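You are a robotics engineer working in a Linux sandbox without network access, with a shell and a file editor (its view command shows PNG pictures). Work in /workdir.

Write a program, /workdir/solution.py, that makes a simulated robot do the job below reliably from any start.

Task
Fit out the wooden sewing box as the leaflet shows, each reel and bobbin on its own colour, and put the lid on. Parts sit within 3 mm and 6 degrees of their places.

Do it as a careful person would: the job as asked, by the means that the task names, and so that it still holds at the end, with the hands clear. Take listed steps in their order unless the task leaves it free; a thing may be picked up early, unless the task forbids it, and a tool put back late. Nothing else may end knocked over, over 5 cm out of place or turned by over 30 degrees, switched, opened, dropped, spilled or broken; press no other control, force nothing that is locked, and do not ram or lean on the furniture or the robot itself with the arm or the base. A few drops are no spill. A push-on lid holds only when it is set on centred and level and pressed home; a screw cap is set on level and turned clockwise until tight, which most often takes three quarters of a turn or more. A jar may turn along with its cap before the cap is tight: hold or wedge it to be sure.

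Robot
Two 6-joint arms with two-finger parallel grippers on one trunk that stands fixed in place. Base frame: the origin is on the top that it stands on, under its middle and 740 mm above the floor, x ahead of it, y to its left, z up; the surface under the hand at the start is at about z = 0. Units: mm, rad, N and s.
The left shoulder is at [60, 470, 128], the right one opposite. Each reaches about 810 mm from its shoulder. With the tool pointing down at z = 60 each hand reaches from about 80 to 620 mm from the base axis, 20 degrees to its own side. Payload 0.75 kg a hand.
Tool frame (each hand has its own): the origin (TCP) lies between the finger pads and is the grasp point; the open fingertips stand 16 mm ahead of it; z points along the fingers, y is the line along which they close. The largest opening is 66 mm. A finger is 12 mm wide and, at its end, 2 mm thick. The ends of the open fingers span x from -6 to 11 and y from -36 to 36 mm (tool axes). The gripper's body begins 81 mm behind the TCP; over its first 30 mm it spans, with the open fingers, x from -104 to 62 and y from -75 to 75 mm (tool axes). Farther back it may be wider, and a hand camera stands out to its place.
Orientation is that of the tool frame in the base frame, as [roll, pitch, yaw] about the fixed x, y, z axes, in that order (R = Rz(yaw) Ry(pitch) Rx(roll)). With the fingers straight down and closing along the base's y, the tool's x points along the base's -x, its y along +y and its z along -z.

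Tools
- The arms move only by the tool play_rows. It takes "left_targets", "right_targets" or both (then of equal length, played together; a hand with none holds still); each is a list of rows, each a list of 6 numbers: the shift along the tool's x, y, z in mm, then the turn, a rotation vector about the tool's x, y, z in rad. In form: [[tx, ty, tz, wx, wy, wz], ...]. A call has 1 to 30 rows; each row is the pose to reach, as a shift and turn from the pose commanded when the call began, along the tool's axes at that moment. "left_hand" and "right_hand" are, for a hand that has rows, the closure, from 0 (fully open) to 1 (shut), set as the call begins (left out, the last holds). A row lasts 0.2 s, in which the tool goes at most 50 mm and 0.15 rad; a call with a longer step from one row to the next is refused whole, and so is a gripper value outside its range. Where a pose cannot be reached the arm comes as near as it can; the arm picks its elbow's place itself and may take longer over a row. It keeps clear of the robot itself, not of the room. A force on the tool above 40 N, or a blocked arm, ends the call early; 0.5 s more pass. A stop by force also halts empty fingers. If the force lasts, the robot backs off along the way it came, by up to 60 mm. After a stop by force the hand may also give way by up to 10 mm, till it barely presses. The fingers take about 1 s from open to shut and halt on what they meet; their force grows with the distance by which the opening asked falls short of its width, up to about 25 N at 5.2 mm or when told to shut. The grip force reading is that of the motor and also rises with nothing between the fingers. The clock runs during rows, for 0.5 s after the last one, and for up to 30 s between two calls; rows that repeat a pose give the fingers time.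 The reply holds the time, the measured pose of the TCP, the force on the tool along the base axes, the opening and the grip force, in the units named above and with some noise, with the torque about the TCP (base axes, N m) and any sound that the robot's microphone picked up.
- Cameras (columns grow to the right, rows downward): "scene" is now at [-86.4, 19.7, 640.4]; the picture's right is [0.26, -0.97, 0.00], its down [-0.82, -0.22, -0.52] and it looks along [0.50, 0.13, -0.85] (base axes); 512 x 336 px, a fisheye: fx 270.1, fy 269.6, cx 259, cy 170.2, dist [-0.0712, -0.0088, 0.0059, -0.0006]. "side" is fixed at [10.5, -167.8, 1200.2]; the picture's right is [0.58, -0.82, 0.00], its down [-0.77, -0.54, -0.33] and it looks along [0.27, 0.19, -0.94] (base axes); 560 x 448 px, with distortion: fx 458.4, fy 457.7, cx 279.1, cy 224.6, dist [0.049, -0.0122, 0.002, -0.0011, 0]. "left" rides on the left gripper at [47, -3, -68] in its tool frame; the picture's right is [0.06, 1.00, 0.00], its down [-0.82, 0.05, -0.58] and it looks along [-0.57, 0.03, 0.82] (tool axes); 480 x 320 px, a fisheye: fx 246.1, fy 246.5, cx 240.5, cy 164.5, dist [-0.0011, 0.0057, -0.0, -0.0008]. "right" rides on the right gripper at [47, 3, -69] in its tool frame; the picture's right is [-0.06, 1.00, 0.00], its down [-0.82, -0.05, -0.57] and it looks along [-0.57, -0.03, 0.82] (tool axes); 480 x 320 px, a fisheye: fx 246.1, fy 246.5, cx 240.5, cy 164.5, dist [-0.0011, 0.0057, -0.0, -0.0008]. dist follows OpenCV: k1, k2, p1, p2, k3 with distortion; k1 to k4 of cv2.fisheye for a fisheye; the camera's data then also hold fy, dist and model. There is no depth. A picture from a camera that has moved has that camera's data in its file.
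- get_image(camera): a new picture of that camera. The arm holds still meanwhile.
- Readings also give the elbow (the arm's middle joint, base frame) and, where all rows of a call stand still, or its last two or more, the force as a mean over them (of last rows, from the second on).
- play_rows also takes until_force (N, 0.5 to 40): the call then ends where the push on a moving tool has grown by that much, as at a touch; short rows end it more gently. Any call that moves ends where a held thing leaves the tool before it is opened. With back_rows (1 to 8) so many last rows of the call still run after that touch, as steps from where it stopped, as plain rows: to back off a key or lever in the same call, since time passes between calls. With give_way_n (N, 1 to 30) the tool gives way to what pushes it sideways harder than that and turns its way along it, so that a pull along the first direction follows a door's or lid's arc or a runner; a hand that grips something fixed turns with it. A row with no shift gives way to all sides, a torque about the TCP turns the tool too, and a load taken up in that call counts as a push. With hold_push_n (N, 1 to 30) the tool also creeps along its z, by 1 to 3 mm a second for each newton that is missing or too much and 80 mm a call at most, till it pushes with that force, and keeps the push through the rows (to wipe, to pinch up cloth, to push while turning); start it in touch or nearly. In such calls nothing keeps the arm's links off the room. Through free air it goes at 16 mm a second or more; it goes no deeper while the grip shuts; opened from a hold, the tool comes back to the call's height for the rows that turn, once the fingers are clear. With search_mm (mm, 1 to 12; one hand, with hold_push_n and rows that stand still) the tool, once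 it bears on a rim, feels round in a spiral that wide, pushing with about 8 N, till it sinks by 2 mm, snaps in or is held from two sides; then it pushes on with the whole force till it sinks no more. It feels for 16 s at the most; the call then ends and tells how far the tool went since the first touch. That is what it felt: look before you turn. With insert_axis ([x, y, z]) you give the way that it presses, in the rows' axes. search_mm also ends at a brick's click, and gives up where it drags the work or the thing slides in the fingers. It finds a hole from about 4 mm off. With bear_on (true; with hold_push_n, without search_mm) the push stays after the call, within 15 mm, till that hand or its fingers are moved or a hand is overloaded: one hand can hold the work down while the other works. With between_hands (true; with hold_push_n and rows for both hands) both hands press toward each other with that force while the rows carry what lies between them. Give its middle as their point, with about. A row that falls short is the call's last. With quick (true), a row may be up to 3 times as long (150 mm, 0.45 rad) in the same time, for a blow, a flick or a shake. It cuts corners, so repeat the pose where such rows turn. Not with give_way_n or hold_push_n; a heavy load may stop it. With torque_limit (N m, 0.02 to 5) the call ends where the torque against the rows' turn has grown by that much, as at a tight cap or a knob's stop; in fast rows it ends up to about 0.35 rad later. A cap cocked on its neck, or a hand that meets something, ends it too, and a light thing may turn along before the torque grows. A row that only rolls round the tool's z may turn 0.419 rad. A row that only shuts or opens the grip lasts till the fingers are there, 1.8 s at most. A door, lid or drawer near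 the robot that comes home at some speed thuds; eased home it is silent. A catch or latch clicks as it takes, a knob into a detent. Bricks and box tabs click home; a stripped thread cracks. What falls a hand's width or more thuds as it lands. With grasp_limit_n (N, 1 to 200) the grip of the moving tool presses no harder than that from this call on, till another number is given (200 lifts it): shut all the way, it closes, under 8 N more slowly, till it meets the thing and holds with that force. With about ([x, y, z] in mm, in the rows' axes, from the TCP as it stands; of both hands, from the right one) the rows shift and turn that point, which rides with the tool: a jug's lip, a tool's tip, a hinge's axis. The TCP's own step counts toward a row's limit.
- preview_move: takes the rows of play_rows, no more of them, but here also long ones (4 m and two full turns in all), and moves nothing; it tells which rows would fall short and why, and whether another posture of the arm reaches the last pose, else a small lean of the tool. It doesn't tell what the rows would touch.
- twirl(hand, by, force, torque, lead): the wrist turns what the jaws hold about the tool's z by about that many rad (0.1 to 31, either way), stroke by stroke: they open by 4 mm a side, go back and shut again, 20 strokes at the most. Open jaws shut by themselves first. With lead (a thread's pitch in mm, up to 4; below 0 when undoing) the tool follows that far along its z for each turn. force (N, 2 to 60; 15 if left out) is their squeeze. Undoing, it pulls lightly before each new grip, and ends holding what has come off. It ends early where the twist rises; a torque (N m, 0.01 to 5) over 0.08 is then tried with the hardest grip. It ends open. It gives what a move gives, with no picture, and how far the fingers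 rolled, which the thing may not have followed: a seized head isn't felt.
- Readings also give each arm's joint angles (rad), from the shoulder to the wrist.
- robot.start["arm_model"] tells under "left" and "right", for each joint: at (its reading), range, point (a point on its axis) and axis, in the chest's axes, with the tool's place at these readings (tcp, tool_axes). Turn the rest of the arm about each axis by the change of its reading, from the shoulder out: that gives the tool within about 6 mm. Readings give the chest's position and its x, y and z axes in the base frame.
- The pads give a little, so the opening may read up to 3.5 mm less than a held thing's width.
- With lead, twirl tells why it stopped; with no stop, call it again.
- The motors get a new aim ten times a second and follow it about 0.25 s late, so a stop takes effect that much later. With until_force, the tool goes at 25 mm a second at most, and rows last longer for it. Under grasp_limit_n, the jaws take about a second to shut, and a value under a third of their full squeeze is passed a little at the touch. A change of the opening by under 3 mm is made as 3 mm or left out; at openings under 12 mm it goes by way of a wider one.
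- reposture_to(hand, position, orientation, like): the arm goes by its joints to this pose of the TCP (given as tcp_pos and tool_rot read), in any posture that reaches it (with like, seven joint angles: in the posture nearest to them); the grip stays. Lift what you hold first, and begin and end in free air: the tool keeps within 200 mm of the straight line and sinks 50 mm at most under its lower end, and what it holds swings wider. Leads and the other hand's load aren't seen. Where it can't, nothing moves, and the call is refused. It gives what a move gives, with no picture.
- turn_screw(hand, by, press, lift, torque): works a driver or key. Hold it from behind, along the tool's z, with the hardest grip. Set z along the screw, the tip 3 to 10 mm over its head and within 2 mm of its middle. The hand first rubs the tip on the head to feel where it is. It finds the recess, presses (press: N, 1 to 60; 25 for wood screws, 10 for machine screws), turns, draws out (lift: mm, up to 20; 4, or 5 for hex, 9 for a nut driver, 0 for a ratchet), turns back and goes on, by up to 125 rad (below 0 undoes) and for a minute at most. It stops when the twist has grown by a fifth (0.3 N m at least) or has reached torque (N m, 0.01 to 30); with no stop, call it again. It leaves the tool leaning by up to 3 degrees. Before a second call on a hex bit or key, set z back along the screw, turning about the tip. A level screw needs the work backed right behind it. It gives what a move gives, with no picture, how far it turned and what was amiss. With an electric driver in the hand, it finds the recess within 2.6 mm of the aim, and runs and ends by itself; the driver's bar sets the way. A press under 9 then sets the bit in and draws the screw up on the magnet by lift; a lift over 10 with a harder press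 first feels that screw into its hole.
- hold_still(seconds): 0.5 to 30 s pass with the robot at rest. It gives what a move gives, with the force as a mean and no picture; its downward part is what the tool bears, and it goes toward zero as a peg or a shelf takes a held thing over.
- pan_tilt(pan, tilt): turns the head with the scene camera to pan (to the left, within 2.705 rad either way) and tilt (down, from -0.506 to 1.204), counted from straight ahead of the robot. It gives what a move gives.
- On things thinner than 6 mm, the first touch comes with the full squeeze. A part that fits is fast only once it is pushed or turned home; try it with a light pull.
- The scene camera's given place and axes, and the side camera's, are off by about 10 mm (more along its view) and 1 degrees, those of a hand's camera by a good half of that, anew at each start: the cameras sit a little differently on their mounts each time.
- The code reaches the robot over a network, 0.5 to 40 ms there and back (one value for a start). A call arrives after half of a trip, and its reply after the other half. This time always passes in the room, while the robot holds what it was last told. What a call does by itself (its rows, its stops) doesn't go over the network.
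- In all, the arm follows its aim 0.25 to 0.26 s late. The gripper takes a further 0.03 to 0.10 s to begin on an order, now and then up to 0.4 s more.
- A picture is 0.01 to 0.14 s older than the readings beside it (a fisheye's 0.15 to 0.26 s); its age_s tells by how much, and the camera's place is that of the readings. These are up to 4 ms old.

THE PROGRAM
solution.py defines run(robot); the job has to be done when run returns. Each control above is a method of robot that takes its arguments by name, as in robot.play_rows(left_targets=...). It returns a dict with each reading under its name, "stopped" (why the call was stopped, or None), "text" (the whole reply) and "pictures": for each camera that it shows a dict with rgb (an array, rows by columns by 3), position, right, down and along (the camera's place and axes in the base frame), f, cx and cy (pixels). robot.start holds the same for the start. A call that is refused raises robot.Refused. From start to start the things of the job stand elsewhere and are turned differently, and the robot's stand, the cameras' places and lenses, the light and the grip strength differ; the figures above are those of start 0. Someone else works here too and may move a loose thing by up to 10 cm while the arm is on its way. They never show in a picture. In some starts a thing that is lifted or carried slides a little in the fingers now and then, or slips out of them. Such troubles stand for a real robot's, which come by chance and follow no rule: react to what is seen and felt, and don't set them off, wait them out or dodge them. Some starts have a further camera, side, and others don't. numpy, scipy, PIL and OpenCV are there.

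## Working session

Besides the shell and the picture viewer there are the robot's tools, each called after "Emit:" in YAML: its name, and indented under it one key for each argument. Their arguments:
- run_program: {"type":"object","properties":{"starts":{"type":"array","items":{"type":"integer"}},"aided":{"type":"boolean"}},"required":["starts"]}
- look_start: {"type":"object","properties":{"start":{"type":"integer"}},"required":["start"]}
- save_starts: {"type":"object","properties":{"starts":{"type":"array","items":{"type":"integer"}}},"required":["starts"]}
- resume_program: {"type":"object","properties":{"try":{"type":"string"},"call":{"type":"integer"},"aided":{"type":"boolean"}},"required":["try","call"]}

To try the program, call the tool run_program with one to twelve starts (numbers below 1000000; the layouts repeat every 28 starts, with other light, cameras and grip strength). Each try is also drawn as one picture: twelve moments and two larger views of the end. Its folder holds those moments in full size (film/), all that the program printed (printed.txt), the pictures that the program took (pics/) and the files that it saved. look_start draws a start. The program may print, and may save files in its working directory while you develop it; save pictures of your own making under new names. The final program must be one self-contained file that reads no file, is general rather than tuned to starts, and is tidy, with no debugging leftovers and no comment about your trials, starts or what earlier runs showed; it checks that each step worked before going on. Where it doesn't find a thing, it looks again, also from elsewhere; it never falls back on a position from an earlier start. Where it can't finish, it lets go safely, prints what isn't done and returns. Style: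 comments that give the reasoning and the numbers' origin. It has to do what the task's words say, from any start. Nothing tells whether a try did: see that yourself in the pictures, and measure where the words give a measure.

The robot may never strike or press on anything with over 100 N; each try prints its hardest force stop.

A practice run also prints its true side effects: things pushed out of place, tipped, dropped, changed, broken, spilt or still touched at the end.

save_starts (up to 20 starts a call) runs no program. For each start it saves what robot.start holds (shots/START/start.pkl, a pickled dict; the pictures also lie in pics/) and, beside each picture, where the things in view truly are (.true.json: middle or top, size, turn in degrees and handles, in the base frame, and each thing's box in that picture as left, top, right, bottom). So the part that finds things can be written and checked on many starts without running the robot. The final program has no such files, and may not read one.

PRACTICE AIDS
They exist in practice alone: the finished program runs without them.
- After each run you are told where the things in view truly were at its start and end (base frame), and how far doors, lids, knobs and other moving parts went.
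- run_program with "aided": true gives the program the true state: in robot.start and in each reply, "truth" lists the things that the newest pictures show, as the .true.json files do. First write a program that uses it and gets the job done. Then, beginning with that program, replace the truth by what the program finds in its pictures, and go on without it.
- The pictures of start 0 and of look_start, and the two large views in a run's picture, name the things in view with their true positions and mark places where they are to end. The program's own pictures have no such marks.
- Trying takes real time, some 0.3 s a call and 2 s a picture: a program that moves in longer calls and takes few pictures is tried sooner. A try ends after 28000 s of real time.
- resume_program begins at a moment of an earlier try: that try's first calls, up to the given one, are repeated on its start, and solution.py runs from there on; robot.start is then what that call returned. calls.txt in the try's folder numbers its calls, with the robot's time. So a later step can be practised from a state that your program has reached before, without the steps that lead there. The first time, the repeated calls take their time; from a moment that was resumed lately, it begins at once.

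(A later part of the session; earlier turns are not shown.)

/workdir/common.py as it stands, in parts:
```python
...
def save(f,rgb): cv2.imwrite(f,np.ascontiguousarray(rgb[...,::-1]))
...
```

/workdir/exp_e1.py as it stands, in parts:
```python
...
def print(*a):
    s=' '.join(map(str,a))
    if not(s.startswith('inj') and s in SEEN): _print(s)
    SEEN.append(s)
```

View /workdir/tmp/t221_0.png

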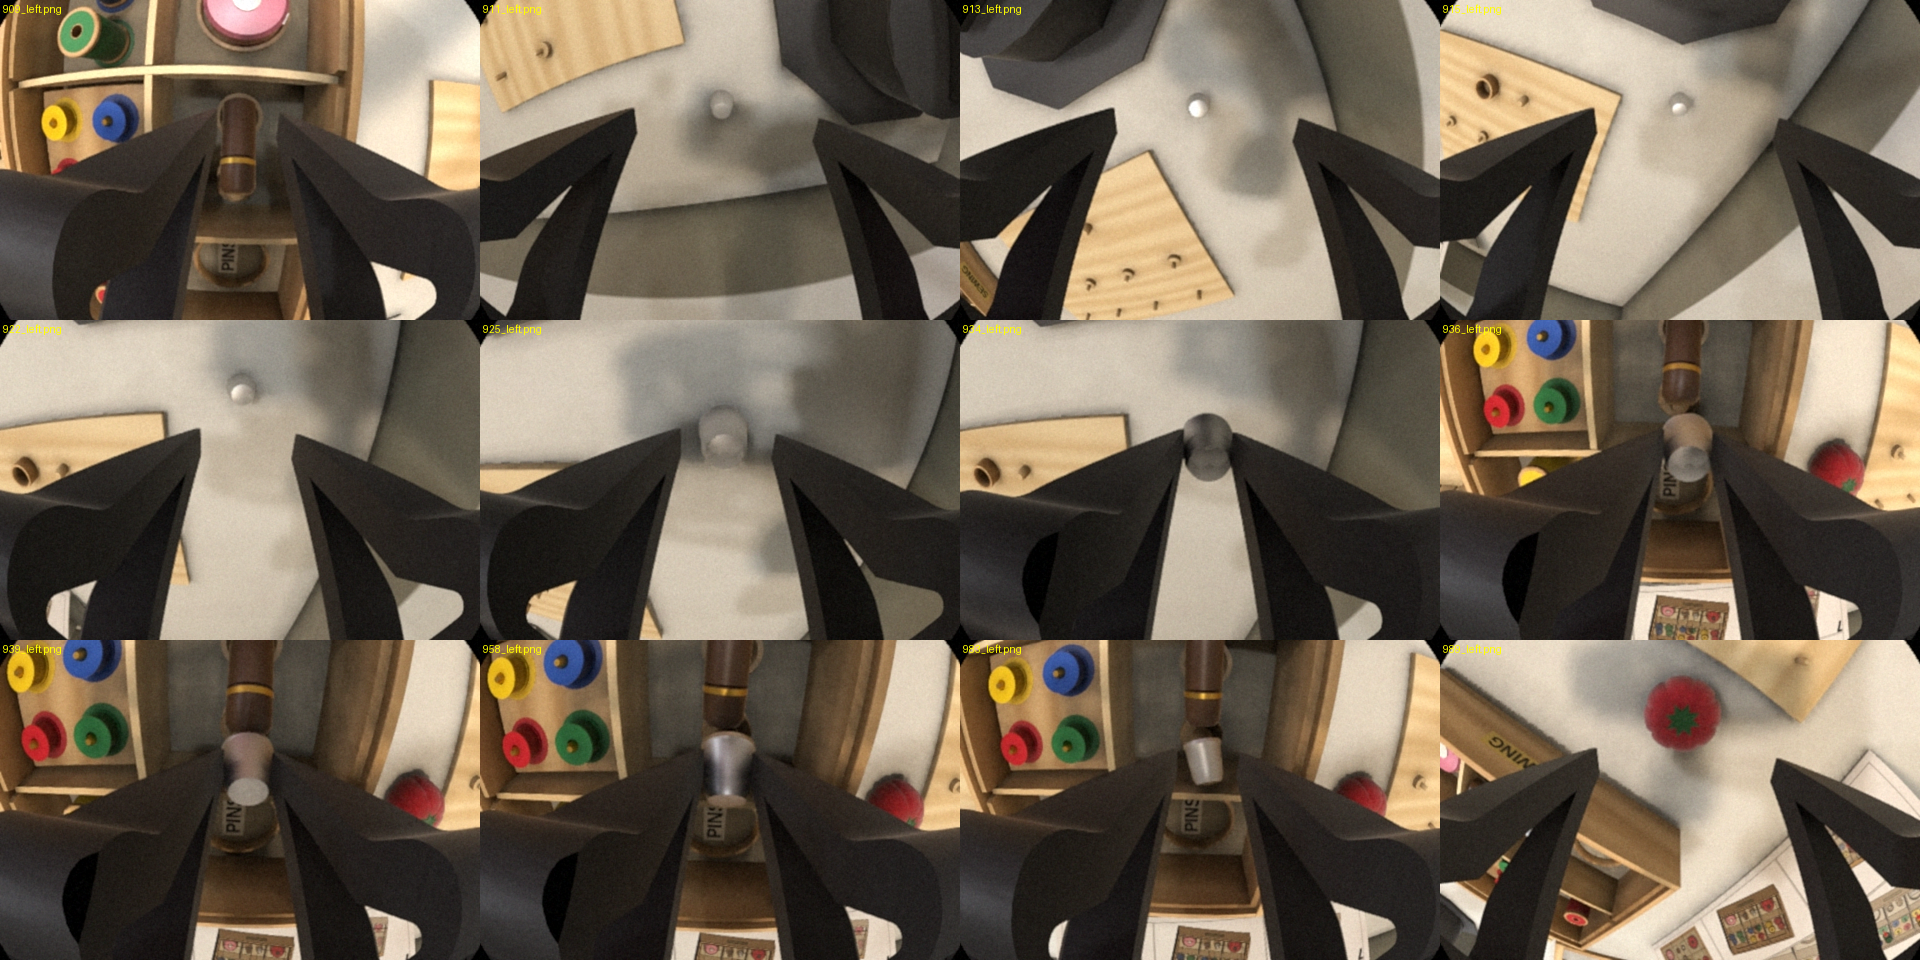

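View /workdir/tmp/t221_1.png

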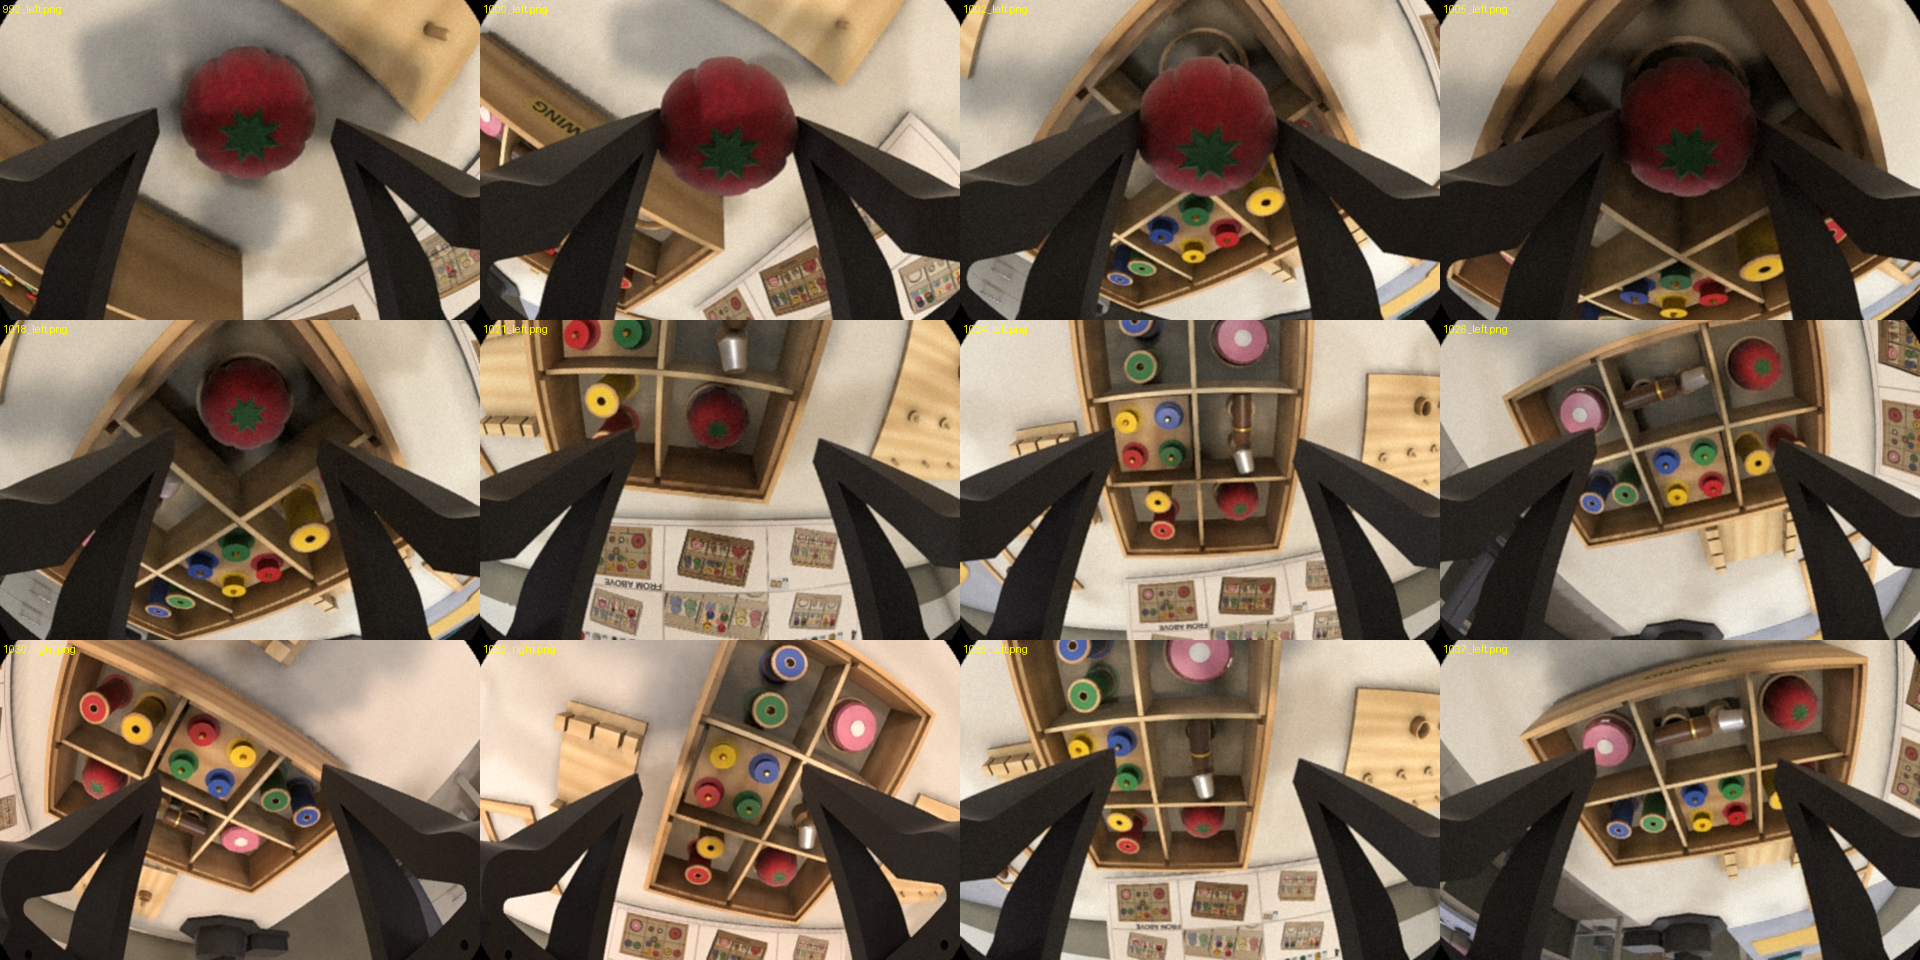

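```bash
cd /workdir; python - <<'E'
from PIL import Image, ImageDraw
import glob,os
fs=sorted(glob.glob('runs/055_start221/pics/*.png'),key=lambda f:int(os.path.basename(f).split('_')[0]))
n=lambda f:int(os.path.basename(f).split('_')[0])
fs=[f for f in fs if 830<=n(f)<=909]
print([os.path.basename(f) for f in fs],len(fs))
W,H=600,400
im=Image.new('RGB',(W*3,H*3))
for i,f in enumerate(fs[-9:]):
    a=Image.open(f).convert('RGB').resize((W,H),Image.LANCZOS); d=ImageDraw.Draw(a); d.text((3,3),os.path.basename(f),fill=(255,255,0))
    im.paste(a,((i%3)*W,(i//3)*H))
im.save('tmp/t221_0.png')
E
cat runs/055_start221/pics/885_left.json; grep -n get_image runs/055_start221/calls.txt | sed -n '108,135p' | tr '\n' ';'; cat src/j_worker.py
```

```text
['836_left.png', '839_left.png', '845_left.png', '848_left.png', '857_left.png', '859_left.png', '862_left.png', '885_left.png', '909_left.png'] 9
{"position": [239.3, 67.3, 158.7], "right": [0.037, 0.9993, 0.0118], "down": [0.9566, -0.0389, 0.2887], "along": [0.289, 0.0006, -0.9574], "f": 246.1, "cx": 240.5, "cy": 164.5, "fy": 246.5, "dist": [-0.0011, 0.0057, -0.0, -0.0008], "model": "fisheye", "age_s": 0.188}577:577 587.0 s get_image;579:579 591.3 s get_image;582:582 593.6 s get_image;604:604 610.5 s get_image;610:610 615.6 s get_image;613:613 618.7 s get_image;621:621 625.0 s get_image;623:623 628.4 s get_image;626:626 630.6 s get_image;649:649 647.5 s get_image;655:655 652.5 s get_image;658:658 655.7 s get_image;666:666 662.2 s get_image;668:668 666.0 s get_image;671:671 668.1 s get_image;697:697 687.6 s get_image;699:699 689.4 s get_image;701:701 694.1 s get_image;707:707 699.5 s get_image;710:710 702.7 s get_image;719:719 709.9 s get_image;722:722 715.2 s get_image;725:725 717.6 s get_image;748:748 735.3 s get_image;754:754 742.5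 s get_image;757:757 745.9 s get_image;766:766 754.0 s get_image;769:769 763.2 s get_image;# ----------------------------------------------------------------------------------------------
# Moving the hands about and measuring with their cameras
# ----------------------------------------------------------------------------------------------
PARK = {"left": pose((320, 420, 240), pointing()), "right": pose((320, -420, 240), pointing())}


def camera_pose(target, azimuth, slant, distance):
    """The tool's pose for a look at target: toward azimuth, slant off the vertical, from that far.

    The camera looks 35 degrees off the fingers; the target comes 12 degrees off its axis, clear of them."""
    R = pointing(azimuth, slant - 23 * DEG)
    ray = np.array([np.cos(azimuth) * np.sin(slant), np.sin(azimuth) * np.sin(slant), -np.cos(slant)])
    return pose(target - ray * distance - R @ (47, 0, -68.5), R)


def bearing(side, point):
    return np.arctan2(point[1] - SHOULDER[side][1], point[0] - SHOULDER[side][0])


def spacing_for(shape):
    return 1.3 if shape.round else 2.5


def in_axes(R, info):
    """An information matrix for a thing's own axes R, along the room's axes."""
    R = np.kron(np.eye(2), R[:3, :3])
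    return R @ info @ R.T


def between_pads(hold):
    """A divider's pose in the tool's axes, put square to the flat pads and midway between them."""
    x, y = unit(hold[:3, 0] * (1, 0, 1)), np.array([0, np.sign(hold[1, 1]), 0])
    return pose(hold[:3, 3] * (1, 0, 1), np.stack([x, y, np.cross(x, y)], 1))


class Worker:
    def __init__(self, robot):
        self.robot, self.rig = robot, Rig()
        self.room = Room(self.rig)
        self.arms = {side: Arm(robot, self.rig, side) for side in SHOULDER}
        self.arms["left"].mate, self.arms["right"].mate = self.arms["right"], self.arms["left"]

    def figure(self, arm):
        return arm_figure(arm.side, arm.tool, arm.q, arm.width)

    def clearance(self, arm, T, q):
        """The least distance of the arm and its load from anything, for each pose T with joints q."""
        balls = hand_balls(arm.width)
        if arm.held:
            load = outline_balls(arm.held.shape)
            balls = np.vstack([balls, np.c_[apply(arm.hold, load[:, :3]), load[:, 3]]])
        # The other arm gets 17 mm more: its errors add to this one's, and its figure is rough.
        shape, place = self.figure(arm.mate)
        shape.solids = np.array(shape.solids) + (0, 0, 0, 0, 0, 17, 17)
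        return self.room.hand_distances(arm.side, T, q, balls, [arm.held], [(shape, place)]).min(1)

    def arch(self, arm, start, end, margin, count):
        """A way between two sets of joint angles, arched as high as it takes to keep a margin; or None."""
        s = np.linspace(0, 1, 41)[:, None]
        low, high = np.minimum(RANGE[arm.side][0], start), np.maximum(RANGE[arm.side][1], start)
        # By how much the shoulder and the elbow are lifted on the way, the slightest first.
        arches = [(0, 0), (0, 0.12), (0.12, 0.12), (0, 0.35), (0.06, 0),
                  (0.25, -0.15), (0.25, 0.3), (0.5, -0.35), (0.55, 0)]
        for steep, (shoulder, elbow) in itertools.product((1.5, 6), arches[:count]):
            arch = np.minimum(1, steep * np.sin(np.pi * s)) * (0, -shoulder, -elbow, 0, shoulder + elbow, 0)
            path = np.clip(start + s * (end - start) + arch, low, high)
            tools = np.array([self.rig.tool(arm.side, q) for q in path])
            d = self.clearance(arm, tools, path)
            gone = np.r_[0, np.cumsum(norm(np.diff(tools[:, :3, 3], axis=0), axis=1))]
            # Where the way begins or ends closer than the margin, it only has to gain room from there.
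            ramp = np.minimum(d[0] + gone / 10, d[-1] + (gone[-1] - gone) / 10) - 1
            if (d > np.minimum(margin, ramp)).all() and (count == len(arches) or d[-1] > margin):
                return path
        return None

    def route(self, arm, T):
        """The joints' way to T, or None. If need be the arm swings round in an upright posture, clear of the wall."""
        start, end = arm.q, self.rig.joints(arm.side, T)
        if not np.isfinite(end).all():
            return None
        half, inward = (start + end) / 2, -0.5 * np.sign(SHOULDER[arm.side][1])
        swings = [half[[0, 5]]], [start[[0, 5]], end[[0, 5]]], [(inward, start[5]), (inward, end[5])]
        detours = [[]] + [[np.array([waist, shoulder, elbow, 0, np.pi - shoulder - elbow, roll]) for waist, roll in by]
                          for shoulder, elbow in ((-0.05, 1.55), (0.15, 1.25), (-0.25, 1.6), (0.1, 1.75))
                          for by in swings]
        # 8 mm to spare; or else 3, or as much as the arm has now.
        for margin in (8, min(3, self.clearance(arm, arm.tool[None], start[None])[0] - 1)):
            for stops in detours:
                path = start[None]
                for stop in [*stops, end]:
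                    leg = self.arch(arm, path[-1], stop, margin, 9 if stop is end else 4)
                    if leg is None:
                        break
                    path = np.vstack([path, leg[1:]])
                else:
                    return path
        return None

    def travel(self, arm, T, rest=3, **options):
        path = self.route(arm, T)
        if path is None:
            raise Trouble("there is no clear way for the " + arm.side + " arm")
        arm.tweak = np.eye(4)
        arm.follow(path, 42, rest, **options)
        self.carry(arm)

    def carry(self, arm):
        if arm.held:
            arm.held.T = arm.tool @ arm.hold

    def rise(self, arm, rest=0):
        """Lift the hand straight up, till it and its load are over the box's rim and over the lid's knob."""
        pad, lid = apply(arm.tool, PAD), self.room.kit[-1]
        lowest, level = pad[2] - 9, CARRY_LEVEL
        if arm.held:
            lowest = min(lowest, apply(arm.tool @ arm.hold, outline_balls(arm.held.shape)[:, :3])[:, 2].min())
        elif lid in self.room.things() and norm((lid.middle - pad)[:2]) < 60:
            level = max(level, lid.T[2, 3] + LID.height + 12)
        lift = level - lowest
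        while lift > 3 and slack(arm.side, arm.joints(raised(arm.tool, lift))) < -0.02:
            lift -= 3
        if lift > 3:
            arm.line(raised(arm.tool, lift), 25, rest)
        self.carry(arm)

    def park(self, arm):
        if norm(arm.tool[:3, 3] - PARK[arm.side][:3, 3]) > 40:
            self.rise(arm)
            self.travel(arm, PARK[arm.side], 0)

    def go_and_look(self, arm, poses, slide=0):
        """A picture from the first of these tool poses that the arm can get to, or None."""
        self.rise(arm)
        poses = np.array(poses)
        q = self.rig.joints(arm.side, poses)
        ok = np.flatnonzero(slack(arm.side, q) > 0.04)
        for i in ok[self.clearance(arm, poses[ok], q[ok]) > 18][:4] if len(ok) else ():
            try:
                self.travel(arm, poses[i], **arm.opened(FULL_OPENING))
                return self.look(arm, slide)
            except Trouble:
                continue
        return None

    def look(self, arm, slide=0):
        """A picture, placed by the box if enough of that is in it."""
        view = arm.look()
        self.carry(arm)
        view.others = [self.figure(arm.mate)]
        # The lid's glass dims the box's edges, the most for the hand that holds the lid.
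        least = {arm.held: 0.35, arm.mate.held: 0.48}.get(self.room.kit[-1], 0.55)
        view.box_fit = see_box(self.rig, arm, view, self.room.scene([self.room.box]) + view.others, slide, least)
        return view

    def fit(self, thing, views, guess, prior, reaches, begin=None, whole=False):
        """Fit a thing to pictures. Seen from the side, a held one has to do without a known backdrop."""
        others, shape, spacing = self.room.scene([thing]), thing.shape, spacing_for(thing.shape)
        return Fit(lambda T: [visible_edges(v, shape, T, others + v.others, spacing, whole or v.from_the_side)
                              for v in views], guess, prior, reaches, begin)

    def swung(self, arm, view, tool, guess):
        """The guess for a held thing, after the swing and slide between the pads that suits a side view best."""
        others, pad, span = self.room.scene([arm.held]) + view.others, tool @ pose(PAD), np.linspace(-1, 1, 81)
        # A slide is sought within 16 mm of where the thing was to be grasped, so that errors can't add up.
        held_at = apply(inv(guess), pad[:3, 3])[0]
        slides = held_at - np.copysign(apply(arm.plan.leave, PAD)[0], held_at) + 16 * span
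        for swings, along, up in ((24 * span, [0], 9 * span[::5]), (1.2 * span[::10], [0], 3 * span[::10]),
                                  ([0], slides, [0])):
            edges = visible_edges(view, arm.held.shape, guess, others, 3 if len(up) > 1 else 1.5, True)
            if len(along) > 1:
                # Only the ends and the notches tell of a slide. The notches count threefold, for an end
                # may stand right before a like edge of the box.
                weights = (np.abs(edges.D[:, 0]) < 0.5) * np.where(np.abs(edges.P[:, 0]) < 50, 3, 1)
                edges = Edges(view, *(np.repeat(a, weights, 0) for a in (edges.P, edges.D, edges.change)))
            if len(edges) > 20:
                slips = np.array(list(itertools.product(swings, along, up)))
                poses = np.array([shifted(pad @ pose(R=rot((0, a * DEG, 0))) @ inv(pad) @ guess,
                                          guess[:3, :3] @ (x, 0, z)) for a, x, z in slips])
                moves = view.project(placed(poses, edges.P))
                score = edges.suits(guess, 70, moves - edges.where(guess)[0]) - np.abs(slips) @ (0.002, 0.006, 0.006)
                guess = poses[score.argmax()]
        return guess

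    def slid(self, thing, view, guess, reach):
        """The guess, slid across the picture by up to reach mm to where the thing's edges suit best."""
        others = self.room.scene([thing]) + view.others
        edges = visible_edges(view, thing.shape, guess, others, spacing_for(thing.shape))
        pixels = min(reach * view.f / norm(guess[:3, 3] - view.T[:3, 3]), 30)
        return edges.slid(guess, round(pixels)) if len(edges) > 10 else guess

    def refit(self, thing, views, spread):
        """Measure a thing at rest anew, within some spread (mm) of where it was.

        Returns whether it is there; None if the pictures don't tell."""
        tipped = 0.05 < lean(thing.T) < 1.4
        turn = (0.08, 0.08, 0.05) if tipped else (0.012, 0.012, 0.05) if lean(thing.T) < 1 else (0.04, 0.04, 0.15)
        prior = information((spread, spread, 2), turn)
        # Away from the rack's 8 mm floor, a divider may be darker than the table behind it or, over a shadow, lighter.
        whole = thing.shape.flat and abs(thing.T[2, 3] - 8) > 4
        fits = [self.fit(thing, views, thing.T, prior, (4, 3, 2), begin, whole)
                for begin in (thing.T, self.slid(thing, views[-1], thing.T, 1.5 * spread))]
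        fit = max(fits, key=lambda f: f.share)
        note("refit", thing.name, fit.count, fit.share, gap(fit.T, thing.T)[:3])
        if fit.count < 15 or fit.share < 0.35:
            return False if fit.count > 40 and fit.share < 0.15 else None
        thing.T = fit.T
        return True

    def stands(self, thing, view):
        """Whether a view shows a large thing within some 8 mm of its place on the table."""
        prior = information((4, 4, 1), (0.005, 0.005, 0.04))
        fits = [self.fit(thing, [view], thing.T, prior, (6, 4, 2), begin)
                for begin in (thing.T, self.slid(thing, view, thing.T, 8))]
        note("stands", [(fit.count, round(fit.share, 2)) for fit in fits])
        return any(fit.count < 30 or fit.share > 0.38 for fit in fits)

    def measure_load(self, arm, helper=None, fresh=False):
        """Look at what the hand holds. Returns the pictures; the helper's shows a long thing from the side."""
        thing, part, eyes = arm.held, arm.held.shape, [arm, helper] if helper else [arm]
        if not arm.holds():
            raise Trouble("the " + thing.name + " has slipped from the fingers")
        views = [self.look(eye) for eye in eyes]
        for eye, view in zip(eyes, views):
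            anchor(self.rig, eye, view)
            view.from_the_side = eye is helper
        tool = views[0].T @ inv(self.rig.mount(arm.side))
        edge_on = part.flat and arm.width < 10
        guess = tool @ (between_pads(arm.first_hold) if edge_on else arm.first_hold)
        # The pads fix the thing along their y; along x and z, and about y, it can slip.
        close = information((1.5, 0.6, 1.5), (0.02, 0.02, 0.01)) if fresh else information((0.4, 0.3, 0.4), 0.006)
        loose = in_axes(tool, information((4, 0.6, 4), (0.03, 0.12, 0.01)))
        if helper:
            guess = self.swung(arm, views[1], tool, guess)
            close = information((1.5, 0.4, 1.5), (0.006, 0.02, 0.006))
        fit = kept = self.fit(thing, views, guess, in_axes(tool, close), (4, 3, 2))
        # Chance may suit a few edges better elsewhere, so it takes a clear gain to believe in a slip.
        # A divider is seen edge on by the hand that holds it: only the helper can tell how that has slipped.
        if kept.share < 0.62 and not helper and not edge_on:
            begins = [guess, self.slid(thing, views[0], guess, 8), raised(guess, -5)]
            begins += [tool @ pose(PAD, rot((0, a, 0))) @ pose(-PAD) @ arm.first_hold
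                       for a in np.outer((1, 2, 3, 4.5, 6), (-0.06, 0.06)).ravel() if kept.share < 0.5]
            moved = max((self.fit(thing, views, guess, loose, (8, 5, 3, 2), T) for T in begins), key=lambda f: f.share)
            if moved.share > max(kept.share + 0.2, 0.55):
                fit = moved
        note("load", kept.count, kept.share, fit.share, gap(inv(tool) @ fit.T, arm.first_hold) * (1, 1, 1, 57, 57, 57), "w", arm.width)
        if fit.share > 0.25:
            arm.hold = inv(tool) @ fit.T
            if fresh or helper or fit is not kept:
                arm.first_hold = arm.hold
        self.carry(arm)
        return views
```

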